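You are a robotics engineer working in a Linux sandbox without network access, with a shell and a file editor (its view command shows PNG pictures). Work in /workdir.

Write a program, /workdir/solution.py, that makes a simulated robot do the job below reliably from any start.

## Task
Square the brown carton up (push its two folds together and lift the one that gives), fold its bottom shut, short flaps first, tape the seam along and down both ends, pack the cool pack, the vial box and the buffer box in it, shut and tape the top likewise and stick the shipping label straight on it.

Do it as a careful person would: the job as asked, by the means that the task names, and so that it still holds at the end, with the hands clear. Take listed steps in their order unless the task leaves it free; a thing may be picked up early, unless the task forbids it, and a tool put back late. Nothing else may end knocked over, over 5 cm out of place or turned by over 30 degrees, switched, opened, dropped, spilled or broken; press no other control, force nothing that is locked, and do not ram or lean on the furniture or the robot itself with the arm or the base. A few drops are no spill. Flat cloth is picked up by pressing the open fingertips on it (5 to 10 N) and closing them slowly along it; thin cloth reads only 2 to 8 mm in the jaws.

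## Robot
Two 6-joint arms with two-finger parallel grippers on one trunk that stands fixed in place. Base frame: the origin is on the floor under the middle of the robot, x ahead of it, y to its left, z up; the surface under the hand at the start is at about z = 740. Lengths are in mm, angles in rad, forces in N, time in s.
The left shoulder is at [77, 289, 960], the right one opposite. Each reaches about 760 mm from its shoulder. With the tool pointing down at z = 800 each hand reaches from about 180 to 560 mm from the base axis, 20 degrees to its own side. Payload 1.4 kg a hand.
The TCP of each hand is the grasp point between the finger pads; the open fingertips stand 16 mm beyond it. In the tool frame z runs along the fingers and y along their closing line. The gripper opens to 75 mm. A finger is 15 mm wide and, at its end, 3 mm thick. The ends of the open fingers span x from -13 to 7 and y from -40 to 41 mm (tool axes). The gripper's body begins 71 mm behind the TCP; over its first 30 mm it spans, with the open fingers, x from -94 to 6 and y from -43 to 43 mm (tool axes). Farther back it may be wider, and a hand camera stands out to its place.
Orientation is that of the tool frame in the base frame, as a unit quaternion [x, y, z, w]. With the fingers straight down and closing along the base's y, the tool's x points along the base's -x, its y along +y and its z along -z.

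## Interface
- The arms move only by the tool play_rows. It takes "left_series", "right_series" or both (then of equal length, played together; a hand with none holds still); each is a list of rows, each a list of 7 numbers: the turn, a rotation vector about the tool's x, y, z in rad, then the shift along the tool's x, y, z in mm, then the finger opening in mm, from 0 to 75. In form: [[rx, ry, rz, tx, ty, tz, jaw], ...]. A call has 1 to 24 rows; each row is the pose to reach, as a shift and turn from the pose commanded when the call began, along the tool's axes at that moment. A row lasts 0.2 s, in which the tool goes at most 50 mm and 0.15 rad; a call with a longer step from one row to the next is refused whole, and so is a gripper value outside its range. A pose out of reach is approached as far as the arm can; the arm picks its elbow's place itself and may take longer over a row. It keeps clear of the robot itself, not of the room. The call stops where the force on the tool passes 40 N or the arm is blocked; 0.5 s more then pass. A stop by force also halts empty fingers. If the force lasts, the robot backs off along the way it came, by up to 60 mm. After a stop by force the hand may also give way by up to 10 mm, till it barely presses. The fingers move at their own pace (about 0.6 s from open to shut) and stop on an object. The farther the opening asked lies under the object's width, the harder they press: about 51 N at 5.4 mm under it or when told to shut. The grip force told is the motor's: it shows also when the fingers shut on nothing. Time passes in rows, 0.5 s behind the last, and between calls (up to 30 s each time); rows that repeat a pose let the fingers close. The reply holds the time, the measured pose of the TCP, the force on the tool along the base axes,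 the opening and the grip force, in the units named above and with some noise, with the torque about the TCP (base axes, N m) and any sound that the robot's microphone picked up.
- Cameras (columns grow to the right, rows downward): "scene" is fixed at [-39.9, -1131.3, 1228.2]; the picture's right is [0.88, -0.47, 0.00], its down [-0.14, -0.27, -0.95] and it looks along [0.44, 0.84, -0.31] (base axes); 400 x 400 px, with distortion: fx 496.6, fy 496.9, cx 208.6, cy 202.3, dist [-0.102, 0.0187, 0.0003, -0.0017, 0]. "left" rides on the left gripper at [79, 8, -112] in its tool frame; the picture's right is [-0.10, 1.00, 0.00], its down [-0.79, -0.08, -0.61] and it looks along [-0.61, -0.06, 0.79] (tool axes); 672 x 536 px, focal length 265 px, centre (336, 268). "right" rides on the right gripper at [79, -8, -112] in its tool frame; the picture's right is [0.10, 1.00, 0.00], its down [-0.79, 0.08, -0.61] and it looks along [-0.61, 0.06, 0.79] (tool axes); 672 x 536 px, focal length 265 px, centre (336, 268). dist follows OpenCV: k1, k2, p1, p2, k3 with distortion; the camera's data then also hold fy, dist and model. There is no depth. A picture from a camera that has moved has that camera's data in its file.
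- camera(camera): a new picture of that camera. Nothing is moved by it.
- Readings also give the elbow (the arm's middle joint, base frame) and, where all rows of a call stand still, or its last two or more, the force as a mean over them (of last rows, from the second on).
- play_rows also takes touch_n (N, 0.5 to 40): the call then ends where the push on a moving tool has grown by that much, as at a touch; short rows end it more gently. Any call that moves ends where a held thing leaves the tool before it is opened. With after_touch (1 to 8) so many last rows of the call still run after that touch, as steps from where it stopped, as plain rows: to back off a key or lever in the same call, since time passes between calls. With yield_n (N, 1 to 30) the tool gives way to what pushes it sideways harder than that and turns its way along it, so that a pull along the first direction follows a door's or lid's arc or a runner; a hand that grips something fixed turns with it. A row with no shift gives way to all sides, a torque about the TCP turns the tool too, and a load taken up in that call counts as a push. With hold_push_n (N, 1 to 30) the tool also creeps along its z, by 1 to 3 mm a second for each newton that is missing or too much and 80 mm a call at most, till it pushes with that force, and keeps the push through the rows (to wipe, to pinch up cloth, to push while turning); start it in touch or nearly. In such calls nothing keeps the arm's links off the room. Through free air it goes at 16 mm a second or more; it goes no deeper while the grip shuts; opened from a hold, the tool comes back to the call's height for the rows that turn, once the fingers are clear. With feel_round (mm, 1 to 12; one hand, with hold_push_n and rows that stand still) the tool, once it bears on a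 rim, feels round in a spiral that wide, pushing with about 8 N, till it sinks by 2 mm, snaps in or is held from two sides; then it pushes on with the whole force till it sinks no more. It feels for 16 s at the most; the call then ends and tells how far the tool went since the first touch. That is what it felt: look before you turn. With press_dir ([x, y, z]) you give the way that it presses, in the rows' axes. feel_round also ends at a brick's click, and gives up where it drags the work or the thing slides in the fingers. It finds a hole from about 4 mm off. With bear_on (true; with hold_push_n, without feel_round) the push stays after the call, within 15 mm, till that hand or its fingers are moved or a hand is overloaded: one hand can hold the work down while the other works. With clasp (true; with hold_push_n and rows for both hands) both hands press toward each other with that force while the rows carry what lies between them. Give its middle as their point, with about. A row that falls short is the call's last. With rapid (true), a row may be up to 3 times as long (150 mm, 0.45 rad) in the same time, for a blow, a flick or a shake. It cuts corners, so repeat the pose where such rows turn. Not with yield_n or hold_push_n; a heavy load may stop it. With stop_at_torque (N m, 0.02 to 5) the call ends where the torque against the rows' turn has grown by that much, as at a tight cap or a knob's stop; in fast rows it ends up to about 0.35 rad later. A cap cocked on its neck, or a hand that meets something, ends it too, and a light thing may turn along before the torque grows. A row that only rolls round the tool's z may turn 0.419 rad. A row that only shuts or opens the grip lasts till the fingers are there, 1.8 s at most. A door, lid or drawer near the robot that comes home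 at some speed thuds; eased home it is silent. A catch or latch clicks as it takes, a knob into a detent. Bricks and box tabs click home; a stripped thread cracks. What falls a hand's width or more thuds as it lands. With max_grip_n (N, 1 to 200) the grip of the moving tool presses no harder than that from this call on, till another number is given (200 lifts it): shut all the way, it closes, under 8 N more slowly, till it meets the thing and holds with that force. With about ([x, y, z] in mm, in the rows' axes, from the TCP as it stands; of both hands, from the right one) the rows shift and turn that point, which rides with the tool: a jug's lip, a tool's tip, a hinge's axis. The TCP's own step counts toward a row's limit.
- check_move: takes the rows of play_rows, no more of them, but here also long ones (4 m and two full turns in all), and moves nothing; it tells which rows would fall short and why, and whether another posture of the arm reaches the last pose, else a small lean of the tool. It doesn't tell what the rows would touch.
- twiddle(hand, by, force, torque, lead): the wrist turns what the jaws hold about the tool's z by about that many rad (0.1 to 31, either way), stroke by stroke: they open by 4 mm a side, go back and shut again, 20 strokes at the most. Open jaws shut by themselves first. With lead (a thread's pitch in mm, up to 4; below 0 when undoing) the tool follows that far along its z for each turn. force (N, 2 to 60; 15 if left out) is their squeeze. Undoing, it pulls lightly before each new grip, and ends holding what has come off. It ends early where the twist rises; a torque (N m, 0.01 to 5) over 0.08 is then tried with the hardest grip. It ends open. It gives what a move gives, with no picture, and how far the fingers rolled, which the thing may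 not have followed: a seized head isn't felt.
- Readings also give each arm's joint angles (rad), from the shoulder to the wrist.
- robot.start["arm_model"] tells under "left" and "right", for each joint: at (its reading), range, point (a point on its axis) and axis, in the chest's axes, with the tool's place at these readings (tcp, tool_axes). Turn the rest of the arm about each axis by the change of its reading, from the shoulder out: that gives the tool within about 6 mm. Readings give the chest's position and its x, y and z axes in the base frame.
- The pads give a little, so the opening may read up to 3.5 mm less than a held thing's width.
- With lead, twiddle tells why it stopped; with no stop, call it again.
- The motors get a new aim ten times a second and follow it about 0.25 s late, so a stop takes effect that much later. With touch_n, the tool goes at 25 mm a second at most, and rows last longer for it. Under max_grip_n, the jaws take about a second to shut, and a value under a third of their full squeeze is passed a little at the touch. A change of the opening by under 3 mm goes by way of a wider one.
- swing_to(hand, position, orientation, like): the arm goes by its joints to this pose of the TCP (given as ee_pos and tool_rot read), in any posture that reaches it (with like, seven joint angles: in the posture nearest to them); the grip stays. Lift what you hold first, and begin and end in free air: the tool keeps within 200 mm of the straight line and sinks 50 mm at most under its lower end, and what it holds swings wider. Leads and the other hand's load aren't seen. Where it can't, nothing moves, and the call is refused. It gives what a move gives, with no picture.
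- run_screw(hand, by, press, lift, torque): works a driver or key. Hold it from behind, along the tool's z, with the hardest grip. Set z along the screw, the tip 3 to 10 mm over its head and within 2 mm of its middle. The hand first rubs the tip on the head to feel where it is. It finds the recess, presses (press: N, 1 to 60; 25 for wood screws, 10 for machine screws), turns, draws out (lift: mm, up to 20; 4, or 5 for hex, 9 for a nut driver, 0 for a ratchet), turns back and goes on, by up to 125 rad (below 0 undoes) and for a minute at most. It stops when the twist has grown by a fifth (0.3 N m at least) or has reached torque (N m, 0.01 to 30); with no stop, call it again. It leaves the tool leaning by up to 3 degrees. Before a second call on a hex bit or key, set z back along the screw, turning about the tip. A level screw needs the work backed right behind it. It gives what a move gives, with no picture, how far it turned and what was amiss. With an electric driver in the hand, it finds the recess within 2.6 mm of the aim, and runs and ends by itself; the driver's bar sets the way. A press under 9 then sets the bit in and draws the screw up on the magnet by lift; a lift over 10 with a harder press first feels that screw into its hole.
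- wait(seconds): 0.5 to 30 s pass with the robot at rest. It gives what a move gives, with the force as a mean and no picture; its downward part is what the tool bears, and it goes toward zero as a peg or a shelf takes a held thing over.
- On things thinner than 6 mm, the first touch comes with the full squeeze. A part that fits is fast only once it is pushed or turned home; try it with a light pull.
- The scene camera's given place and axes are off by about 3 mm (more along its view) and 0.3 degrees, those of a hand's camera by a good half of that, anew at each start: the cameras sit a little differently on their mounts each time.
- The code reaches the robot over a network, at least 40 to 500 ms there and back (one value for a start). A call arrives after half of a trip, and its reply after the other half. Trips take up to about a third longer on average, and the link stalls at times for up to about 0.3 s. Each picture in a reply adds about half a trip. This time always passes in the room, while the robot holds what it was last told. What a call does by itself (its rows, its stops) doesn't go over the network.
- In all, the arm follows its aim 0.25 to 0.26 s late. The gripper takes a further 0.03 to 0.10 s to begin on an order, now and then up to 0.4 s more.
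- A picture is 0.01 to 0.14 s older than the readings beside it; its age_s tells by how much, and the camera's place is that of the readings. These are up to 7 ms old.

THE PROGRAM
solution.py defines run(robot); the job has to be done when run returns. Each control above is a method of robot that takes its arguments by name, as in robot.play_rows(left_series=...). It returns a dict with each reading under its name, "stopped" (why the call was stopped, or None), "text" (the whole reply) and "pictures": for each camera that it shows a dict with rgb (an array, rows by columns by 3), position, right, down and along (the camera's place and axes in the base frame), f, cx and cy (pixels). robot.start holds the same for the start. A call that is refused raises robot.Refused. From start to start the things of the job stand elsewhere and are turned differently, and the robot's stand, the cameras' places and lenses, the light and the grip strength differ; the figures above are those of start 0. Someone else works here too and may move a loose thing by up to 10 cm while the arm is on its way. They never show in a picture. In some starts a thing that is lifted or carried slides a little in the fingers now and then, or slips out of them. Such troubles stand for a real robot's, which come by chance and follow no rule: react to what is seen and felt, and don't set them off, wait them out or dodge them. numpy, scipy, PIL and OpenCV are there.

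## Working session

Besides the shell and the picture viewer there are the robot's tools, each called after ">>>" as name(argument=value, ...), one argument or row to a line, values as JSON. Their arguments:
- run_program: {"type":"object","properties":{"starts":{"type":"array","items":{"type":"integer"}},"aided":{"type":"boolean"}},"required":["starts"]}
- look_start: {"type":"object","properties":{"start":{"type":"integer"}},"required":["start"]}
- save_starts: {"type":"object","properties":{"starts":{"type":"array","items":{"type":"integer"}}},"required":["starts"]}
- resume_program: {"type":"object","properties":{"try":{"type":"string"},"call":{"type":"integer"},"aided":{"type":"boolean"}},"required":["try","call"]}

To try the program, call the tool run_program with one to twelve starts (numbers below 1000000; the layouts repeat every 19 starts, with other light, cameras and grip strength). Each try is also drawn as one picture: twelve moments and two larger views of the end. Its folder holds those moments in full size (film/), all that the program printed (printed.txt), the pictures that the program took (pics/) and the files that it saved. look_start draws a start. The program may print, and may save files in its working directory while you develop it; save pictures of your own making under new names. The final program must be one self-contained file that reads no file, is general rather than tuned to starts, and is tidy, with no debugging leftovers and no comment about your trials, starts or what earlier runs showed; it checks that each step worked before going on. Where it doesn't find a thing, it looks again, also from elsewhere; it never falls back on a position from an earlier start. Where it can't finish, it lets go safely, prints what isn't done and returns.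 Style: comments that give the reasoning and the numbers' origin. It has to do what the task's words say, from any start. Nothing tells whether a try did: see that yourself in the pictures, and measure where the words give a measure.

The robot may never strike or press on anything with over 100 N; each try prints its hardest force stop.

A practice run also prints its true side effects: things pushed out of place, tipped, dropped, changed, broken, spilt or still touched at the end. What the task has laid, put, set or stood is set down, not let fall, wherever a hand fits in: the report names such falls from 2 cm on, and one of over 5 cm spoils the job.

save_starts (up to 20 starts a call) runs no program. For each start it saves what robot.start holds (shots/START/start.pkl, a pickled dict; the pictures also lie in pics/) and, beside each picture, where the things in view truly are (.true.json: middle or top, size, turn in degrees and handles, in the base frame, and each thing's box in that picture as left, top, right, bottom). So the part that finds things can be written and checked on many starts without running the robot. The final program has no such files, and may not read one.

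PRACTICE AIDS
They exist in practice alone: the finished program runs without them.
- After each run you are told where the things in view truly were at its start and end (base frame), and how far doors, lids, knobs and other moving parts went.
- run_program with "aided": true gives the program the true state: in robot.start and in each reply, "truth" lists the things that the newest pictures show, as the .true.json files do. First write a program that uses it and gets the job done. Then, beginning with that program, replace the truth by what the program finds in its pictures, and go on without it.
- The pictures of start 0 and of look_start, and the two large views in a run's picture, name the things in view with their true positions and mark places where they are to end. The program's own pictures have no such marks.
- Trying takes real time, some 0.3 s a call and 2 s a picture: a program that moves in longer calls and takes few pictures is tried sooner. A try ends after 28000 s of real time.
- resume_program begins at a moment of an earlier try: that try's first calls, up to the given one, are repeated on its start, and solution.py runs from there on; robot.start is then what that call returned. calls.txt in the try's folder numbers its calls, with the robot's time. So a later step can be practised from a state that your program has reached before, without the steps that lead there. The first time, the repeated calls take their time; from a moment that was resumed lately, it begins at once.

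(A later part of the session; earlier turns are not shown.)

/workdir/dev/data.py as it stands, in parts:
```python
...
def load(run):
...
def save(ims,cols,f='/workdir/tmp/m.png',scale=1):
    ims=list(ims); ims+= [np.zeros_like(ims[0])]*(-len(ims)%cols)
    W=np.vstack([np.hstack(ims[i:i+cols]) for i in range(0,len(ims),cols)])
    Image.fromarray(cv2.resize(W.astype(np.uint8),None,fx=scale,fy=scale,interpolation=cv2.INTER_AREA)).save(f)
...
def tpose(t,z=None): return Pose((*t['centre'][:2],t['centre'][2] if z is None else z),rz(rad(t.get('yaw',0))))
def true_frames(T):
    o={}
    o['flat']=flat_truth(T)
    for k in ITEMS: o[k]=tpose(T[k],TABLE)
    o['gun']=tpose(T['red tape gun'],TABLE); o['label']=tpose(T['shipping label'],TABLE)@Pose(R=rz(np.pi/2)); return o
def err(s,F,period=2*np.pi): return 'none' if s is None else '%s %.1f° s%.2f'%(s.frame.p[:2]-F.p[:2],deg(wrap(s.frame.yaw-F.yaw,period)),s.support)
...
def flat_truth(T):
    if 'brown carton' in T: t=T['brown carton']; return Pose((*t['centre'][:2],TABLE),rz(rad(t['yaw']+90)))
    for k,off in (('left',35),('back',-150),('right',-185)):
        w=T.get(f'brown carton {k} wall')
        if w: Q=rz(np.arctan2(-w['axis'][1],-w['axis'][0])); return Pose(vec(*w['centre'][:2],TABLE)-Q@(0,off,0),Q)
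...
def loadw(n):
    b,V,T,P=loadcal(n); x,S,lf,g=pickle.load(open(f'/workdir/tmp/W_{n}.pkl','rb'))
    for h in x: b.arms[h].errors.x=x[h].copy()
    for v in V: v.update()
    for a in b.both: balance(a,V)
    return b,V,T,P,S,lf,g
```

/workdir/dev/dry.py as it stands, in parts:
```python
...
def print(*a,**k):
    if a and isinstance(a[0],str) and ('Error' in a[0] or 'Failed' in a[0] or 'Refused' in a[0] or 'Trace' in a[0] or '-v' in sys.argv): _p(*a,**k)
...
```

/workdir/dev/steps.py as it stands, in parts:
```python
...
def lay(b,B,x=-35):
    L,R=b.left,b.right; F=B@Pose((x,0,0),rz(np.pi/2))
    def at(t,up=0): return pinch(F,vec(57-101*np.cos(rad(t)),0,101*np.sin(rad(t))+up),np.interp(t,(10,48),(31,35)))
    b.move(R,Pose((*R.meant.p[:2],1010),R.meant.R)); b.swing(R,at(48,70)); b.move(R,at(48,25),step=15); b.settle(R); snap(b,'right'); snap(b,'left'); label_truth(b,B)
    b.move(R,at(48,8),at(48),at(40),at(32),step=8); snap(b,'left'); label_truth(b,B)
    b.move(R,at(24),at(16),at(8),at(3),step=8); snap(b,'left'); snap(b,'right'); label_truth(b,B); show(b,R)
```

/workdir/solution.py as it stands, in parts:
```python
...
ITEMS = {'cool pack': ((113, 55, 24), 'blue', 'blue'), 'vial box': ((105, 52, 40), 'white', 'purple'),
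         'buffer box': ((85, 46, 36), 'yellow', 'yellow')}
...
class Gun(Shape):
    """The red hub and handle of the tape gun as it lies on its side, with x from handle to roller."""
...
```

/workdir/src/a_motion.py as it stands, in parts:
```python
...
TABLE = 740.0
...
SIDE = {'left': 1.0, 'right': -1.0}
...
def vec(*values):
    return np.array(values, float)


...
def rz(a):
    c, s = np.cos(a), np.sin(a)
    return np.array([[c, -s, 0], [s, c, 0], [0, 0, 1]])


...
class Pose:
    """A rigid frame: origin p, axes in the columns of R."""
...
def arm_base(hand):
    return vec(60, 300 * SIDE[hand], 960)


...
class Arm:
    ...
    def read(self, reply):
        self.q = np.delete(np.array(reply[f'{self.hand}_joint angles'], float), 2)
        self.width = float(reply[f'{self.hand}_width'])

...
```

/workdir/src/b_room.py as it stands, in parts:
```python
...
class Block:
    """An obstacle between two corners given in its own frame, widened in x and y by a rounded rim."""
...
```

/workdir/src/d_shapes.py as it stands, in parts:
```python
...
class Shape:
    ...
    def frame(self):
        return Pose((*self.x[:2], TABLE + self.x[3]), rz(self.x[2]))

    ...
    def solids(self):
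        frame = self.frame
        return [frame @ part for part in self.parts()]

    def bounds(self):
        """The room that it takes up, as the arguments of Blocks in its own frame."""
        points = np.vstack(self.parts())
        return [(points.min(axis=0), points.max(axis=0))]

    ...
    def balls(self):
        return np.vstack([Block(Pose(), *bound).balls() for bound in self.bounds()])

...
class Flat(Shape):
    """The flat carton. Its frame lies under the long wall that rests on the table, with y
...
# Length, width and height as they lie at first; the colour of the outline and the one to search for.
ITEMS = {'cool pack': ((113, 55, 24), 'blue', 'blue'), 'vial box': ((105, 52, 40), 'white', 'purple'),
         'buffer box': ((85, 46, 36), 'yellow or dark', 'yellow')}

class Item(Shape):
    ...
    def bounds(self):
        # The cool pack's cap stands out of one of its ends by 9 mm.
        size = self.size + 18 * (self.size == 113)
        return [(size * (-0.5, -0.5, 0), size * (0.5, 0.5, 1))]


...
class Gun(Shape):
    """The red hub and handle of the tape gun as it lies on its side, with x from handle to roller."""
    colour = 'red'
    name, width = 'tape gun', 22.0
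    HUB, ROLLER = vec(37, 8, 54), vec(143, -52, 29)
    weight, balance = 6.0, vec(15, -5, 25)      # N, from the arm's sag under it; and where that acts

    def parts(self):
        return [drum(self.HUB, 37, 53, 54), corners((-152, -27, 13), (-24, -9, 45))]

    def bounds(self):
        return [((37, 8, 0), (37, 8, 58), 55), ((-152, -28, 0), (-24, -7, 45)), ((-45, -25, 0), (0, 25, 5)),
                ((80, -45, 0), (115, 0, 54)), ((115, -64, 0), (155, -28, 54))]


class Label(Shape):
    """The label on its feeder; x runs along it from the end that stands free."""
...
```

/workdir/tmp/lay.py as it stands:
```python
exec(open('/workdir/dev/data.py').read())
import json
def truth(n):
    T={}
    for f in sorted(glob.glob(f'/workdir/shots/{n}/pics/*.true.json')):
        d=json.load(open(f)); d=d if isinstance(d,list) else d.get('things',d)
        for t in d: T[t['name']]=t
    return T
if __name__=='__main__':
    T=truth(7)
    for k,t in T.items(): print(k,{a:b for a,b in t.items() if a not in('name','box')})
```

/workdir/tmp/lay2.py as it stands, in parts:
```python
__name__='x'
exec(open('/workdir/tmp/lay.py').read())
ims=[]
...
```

```bash
cd /workdir; cat dev/lib.py; cat > tmp/ov.py <<'E'
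exec(open('/workdir/tmp/lay.py').read().split("if __name__")[0])
def things_of(n):
    T=truth(n); o={}
    F=flat_truth(T)
    if F is not None: o['carton']=Flat(F)
    for k in ITEMS:
        if k in T: o[k]=Item(tpose(T[k],TABLE),k)
    if 'red tape gun' in T: o['tape gun']=Gun(tpose(T['red tape gun'],TABLE))
    if 'shipping label' in T: o['label']=Label(tpose(T['shipping label'],TABLE)@Pose(R=rz(np.pi/2)))
    return o,T
def canvas(): 
    im=np.full((350,700,3),255,np.uint8); return im
def px(p): p=np.asarray(p); return np.c_[(680-p[...,1])/2,(800-p[...,0])/2].astype(np.int32)
COL={'carton':(170,120,60),'cool pack':(0,120,255),'vial box':(150,0,200),'buffer box':(220,200,0),'tape gun':(255,0,0),'label':(0,0,0)}
def drawthing(im,k,s,th=1):
    if k=='carton':
        for part in s.solids(): cv2.polylines(im,[cv2.convexHull(px(part))],True,COL[k],th)
    else:
        for bd in s.bounds(): cv2.polylines(im,[cv2.convexHull(px(Block(s.frame,*bd).balls()[:,:3]))],True,COL[k],th)
if __name__=='__main__':
    ims=[]
    for n in range(19):
        o,T=things_of(n); im=canvas()
        for k,s in o.items(): drawthing(im,k,s,2)
        for h in SIDE: cv2.circle(im,tuple(px(arm_base(h)[None])[0]),250,(200,200,200),1)
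        cv2.rectangle(im,tuple(px(vec(310,275,0)[None])[0]),tuple(px(vec(480,-275,0)[None])[0]),(0,200,0),1)
        cv2.putText(im,str(n)+' '+','.join(k for k in ['carton','tape gun','label',*ITEMS] if k not in o),(5,20),0,.7,(0,0,0),2); ims.append(im)
    save(ims,3,scale=.75)
E
python3 tmp/ov.py
```

```text
import glob
exec(''.join(open(f).read() for f in sorted(glob.glob('/workdir/src/[a-y]_*.py')))+open('/workdir/dev/devlib.py').read())
```

View /workdir/tmp/m.png

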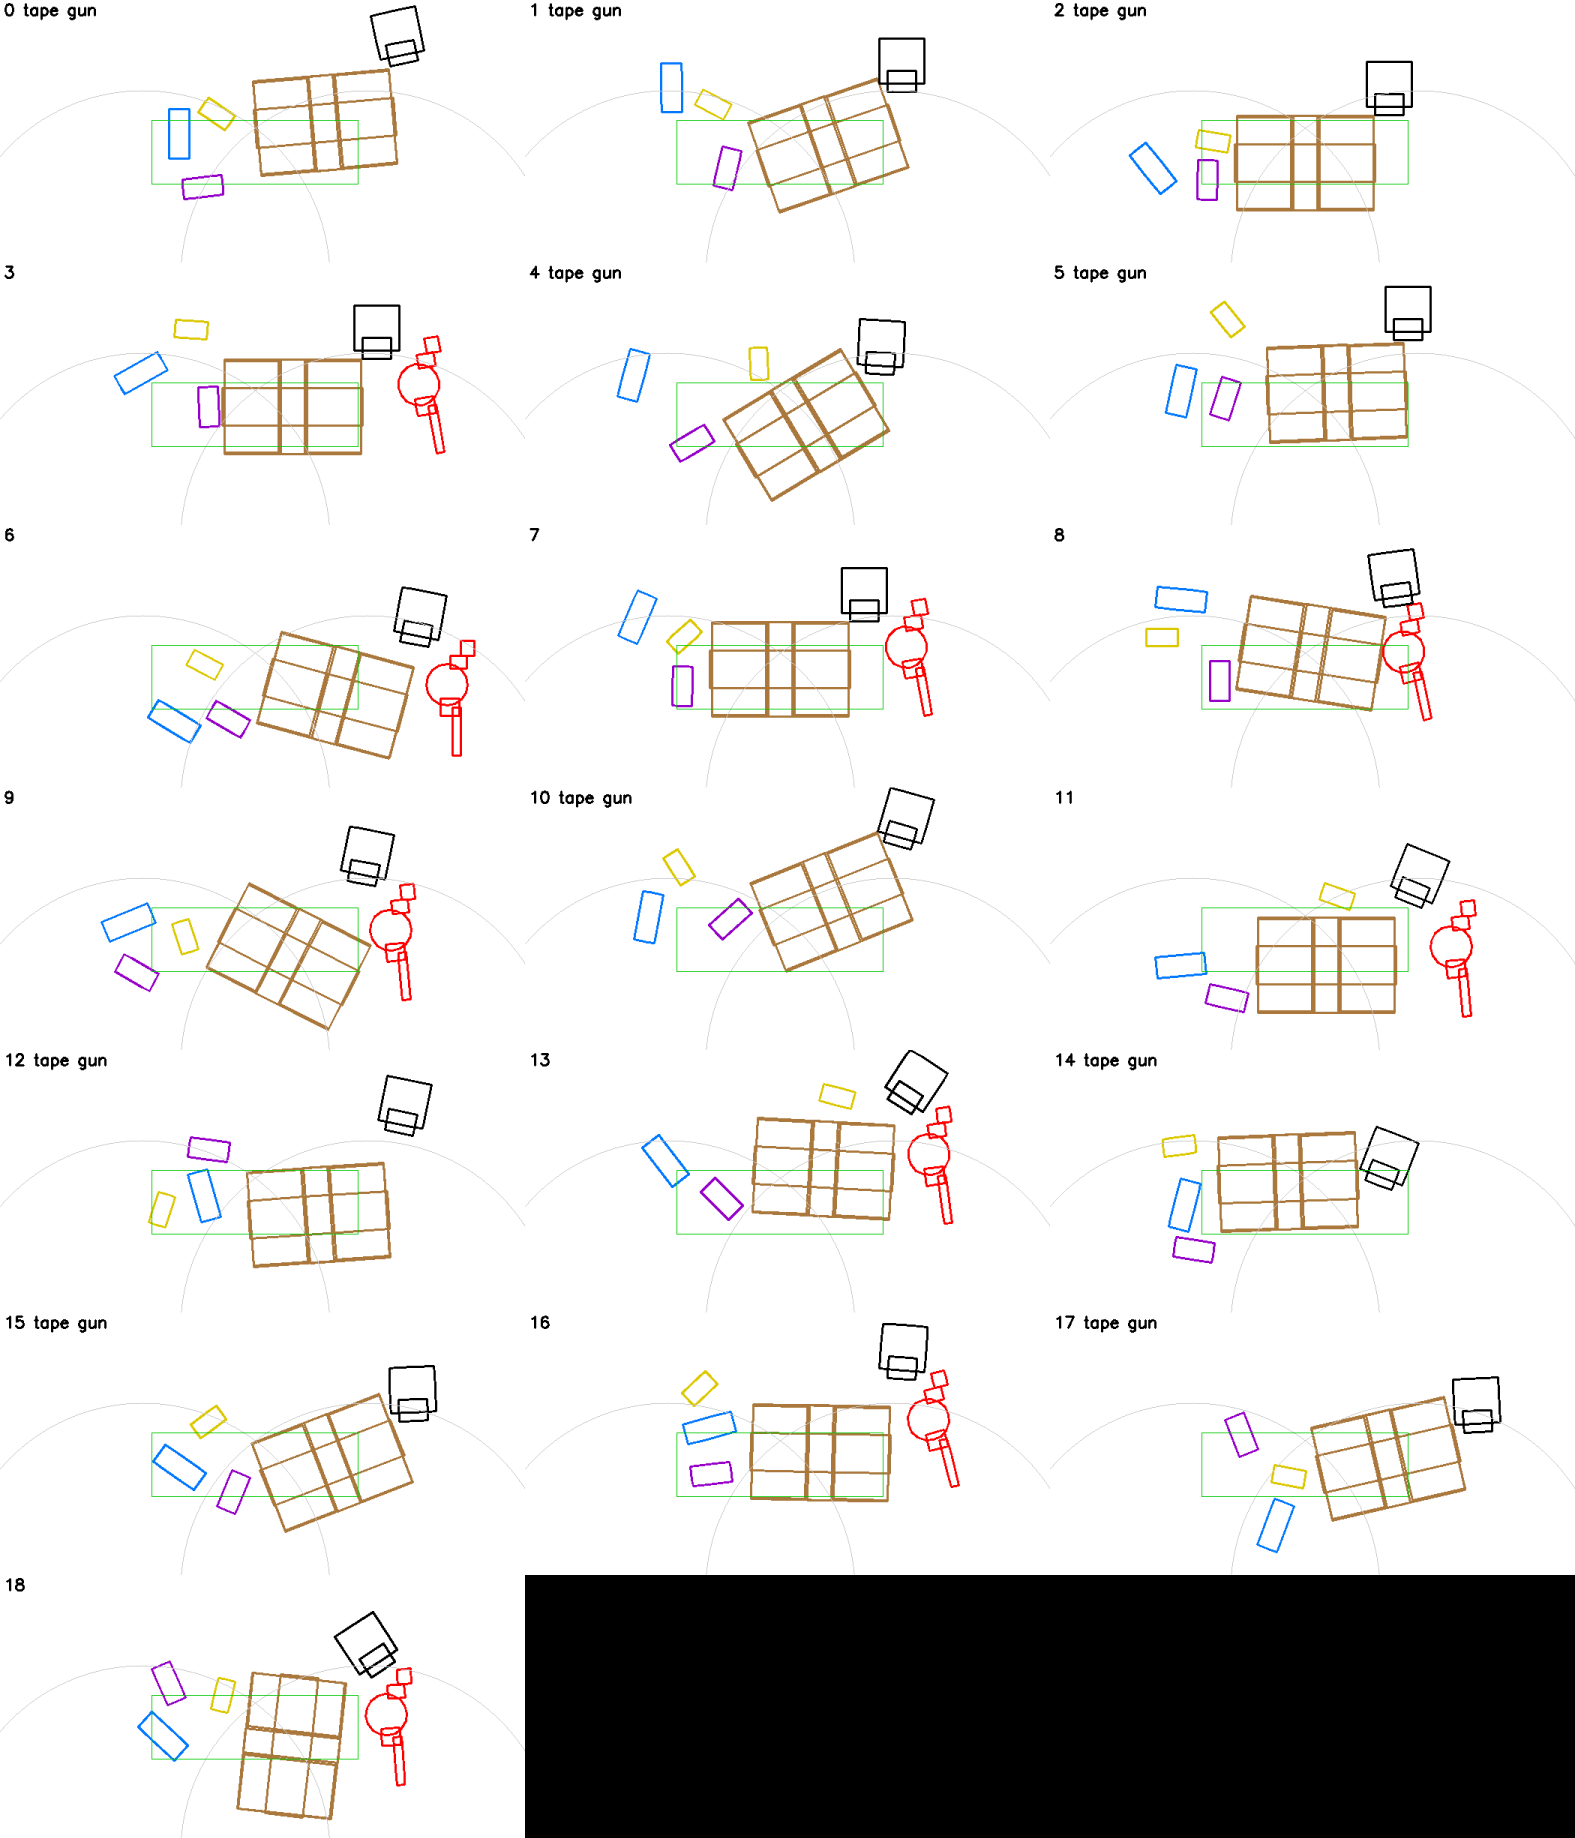

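```bash
cd /workdir; cat > tmp/ov2.py <<'E'
exec(open('/workdir/tmp/ov.py').read().rsplit("if __name__",1)[0])
ims=[]
for n in sorted(RUNS):
    x,S,lf,g=pickle.load(open(f'/workdir/tmp/W_{n}.pkl','rb'))
    room=g.room  # grid x 130..800, y -760..720
    im=np.full((350,760,3),120,np.uint8)
    r=(room>0)[::-1,::-1]
    im[:r.shape[0],:r.shape[1]][r]=255
    im=im[:,20:720].copy()
    for k,s in S.items():
        k={'flat':'carton','gun':'tape gun'}.get(k,k); drawthing(im,k,s,2)
    if lf: cv2.polylines(im,[px(np.array([lf.frame@(lf.low[0],y,0) for y in (lf.low[1],lf.high[1])]))],False,(0,160,0),3)
    for h in SIDE: cv2.circle(im,tuple(px(arm_base(h)[None])[0]),250,(200,200,200),1)
    cv2.rectangle(im,tuple(px(vec(310,275,0)[None])[0]),tuple(px(vec(480,-275,0)[None])[0]),(0,200,0),1)
    cv2.putText(im,str(n),(5,20),0,.7,(0,0,0),2); ims.append(im)
save(ims,3,scale=.75); print(S.keys())
E
python3 tmp/ov2.py
```

```text
dict_keys(['flat', 'gun', 'label', 'cool pack', 'vial box', 'buffer box'])
```

View /workdir/tmp/m.png

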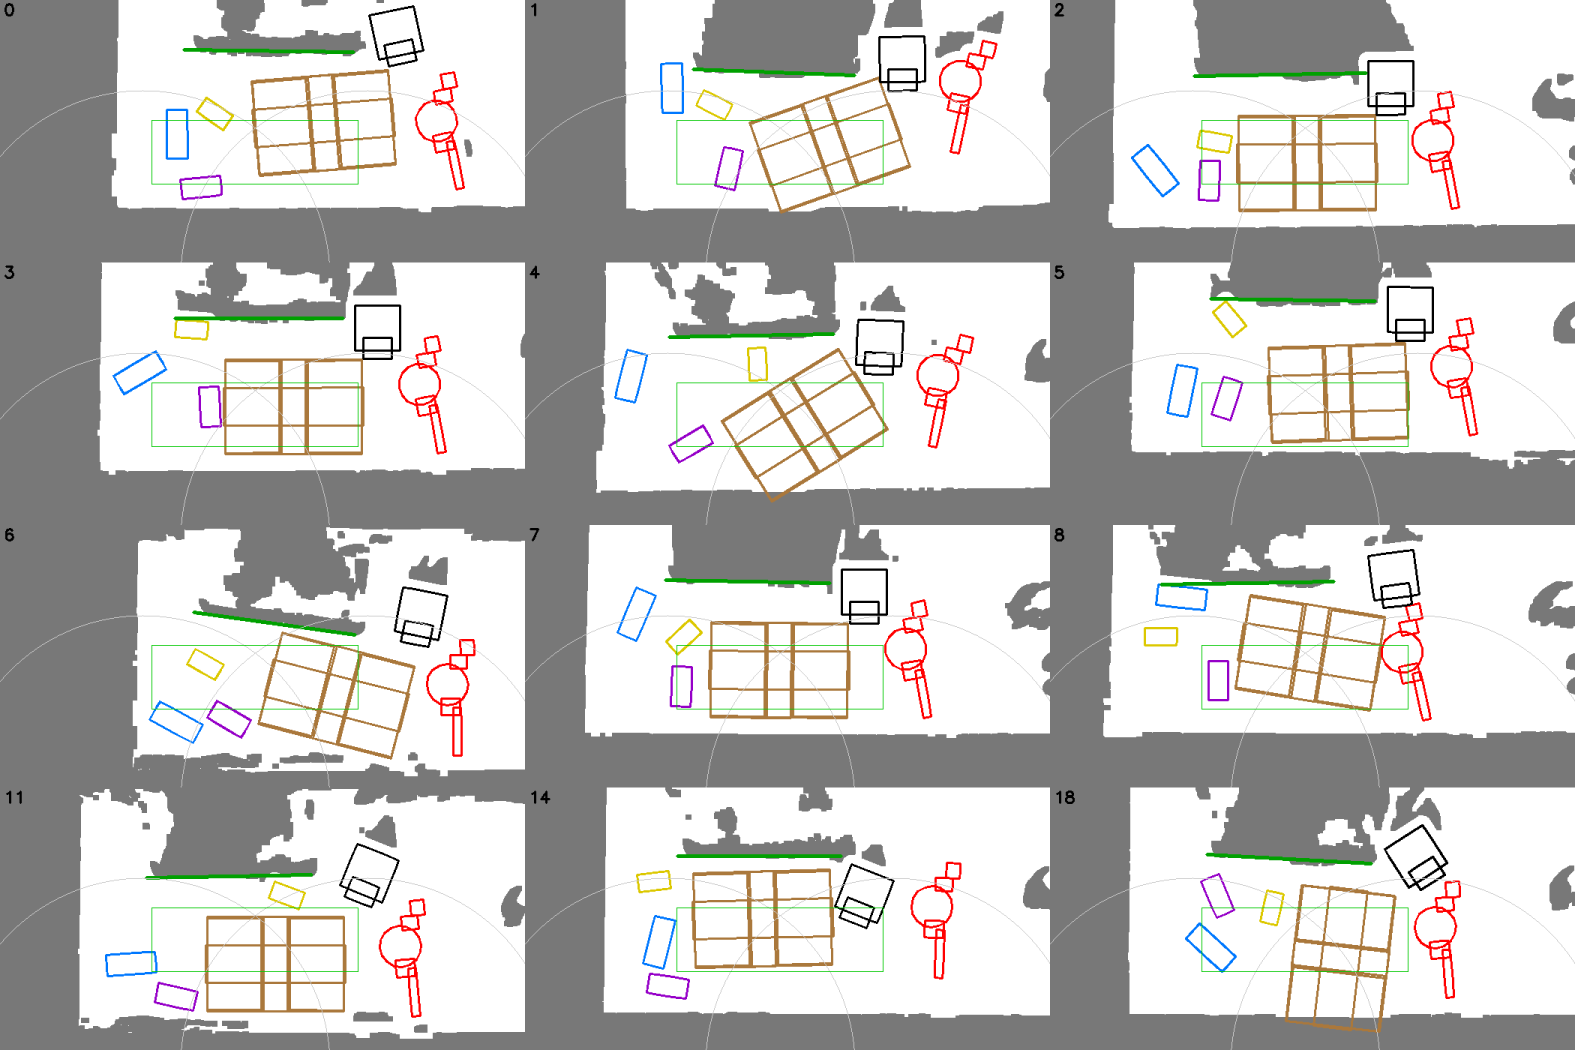

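```bash
cd /workdir; for r in runs/06[0-7]_start7; do echo $r $(ls $r/pics/*.png | wc -l) $(grep -c "^gun" $r/printed.txt); done; grep -h "^gun" runs/06*_start7/printed.txt; ls runs/065_start7/pics/*right*.png runs/064_start7/pics/*right*.png | tr '\n' ' '
```

```text
runs/060_start7 0 0
runs/061_start7 11 1
runs/062_start7 12 0
runs/063_start7 6 0
runs/064_start7 8 1
runs/065_start7 13 1
runs/066_start7 13 0
runs/067_start7 21 0
gun 83.0 91 [2.5 0.2 4.6] [1.7 0.6 5. ]
gun 80.0 91 [ 1.3 -0.2  4.5] [0.4 0.6 5.7]
gun 86.0 91 [ 2.4 -0.   6.4] [1.5 0.4 6.1]
runs/064_start7/pics/420_right.png runs/064_start7/pics/428_right.png runs/064_start7/pics/445_right.png runs/064_start7/pics/469_right.png runs/065_start7/pics/447_right.png runs/065_start7/pics/467_right.png runs/065_start7/pics/479_right.png runs/065_start7/pics/504_right.png runs/065_start7/pics/507_right.png runs/065_start7/pics/516_right.png runs/065_start7/pics/518_right.png ls: cannot access 'runs/060_start7/pics/*.png': No such file or directory
```

```bash
cd /workdir; python3 - <<'E'
from PIL import Image
ims=[Image.open(f'runs/064_start7/pics/{n}_right.png').convert('RGB') for n in (420,428)]
W=Image.new('RGB',(1344,536)); [W.paste(im,(672*i,0)) for i,im in enumerate(ims)]; W.save('tmp/m.png')
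E
```

```text
(no output)
```

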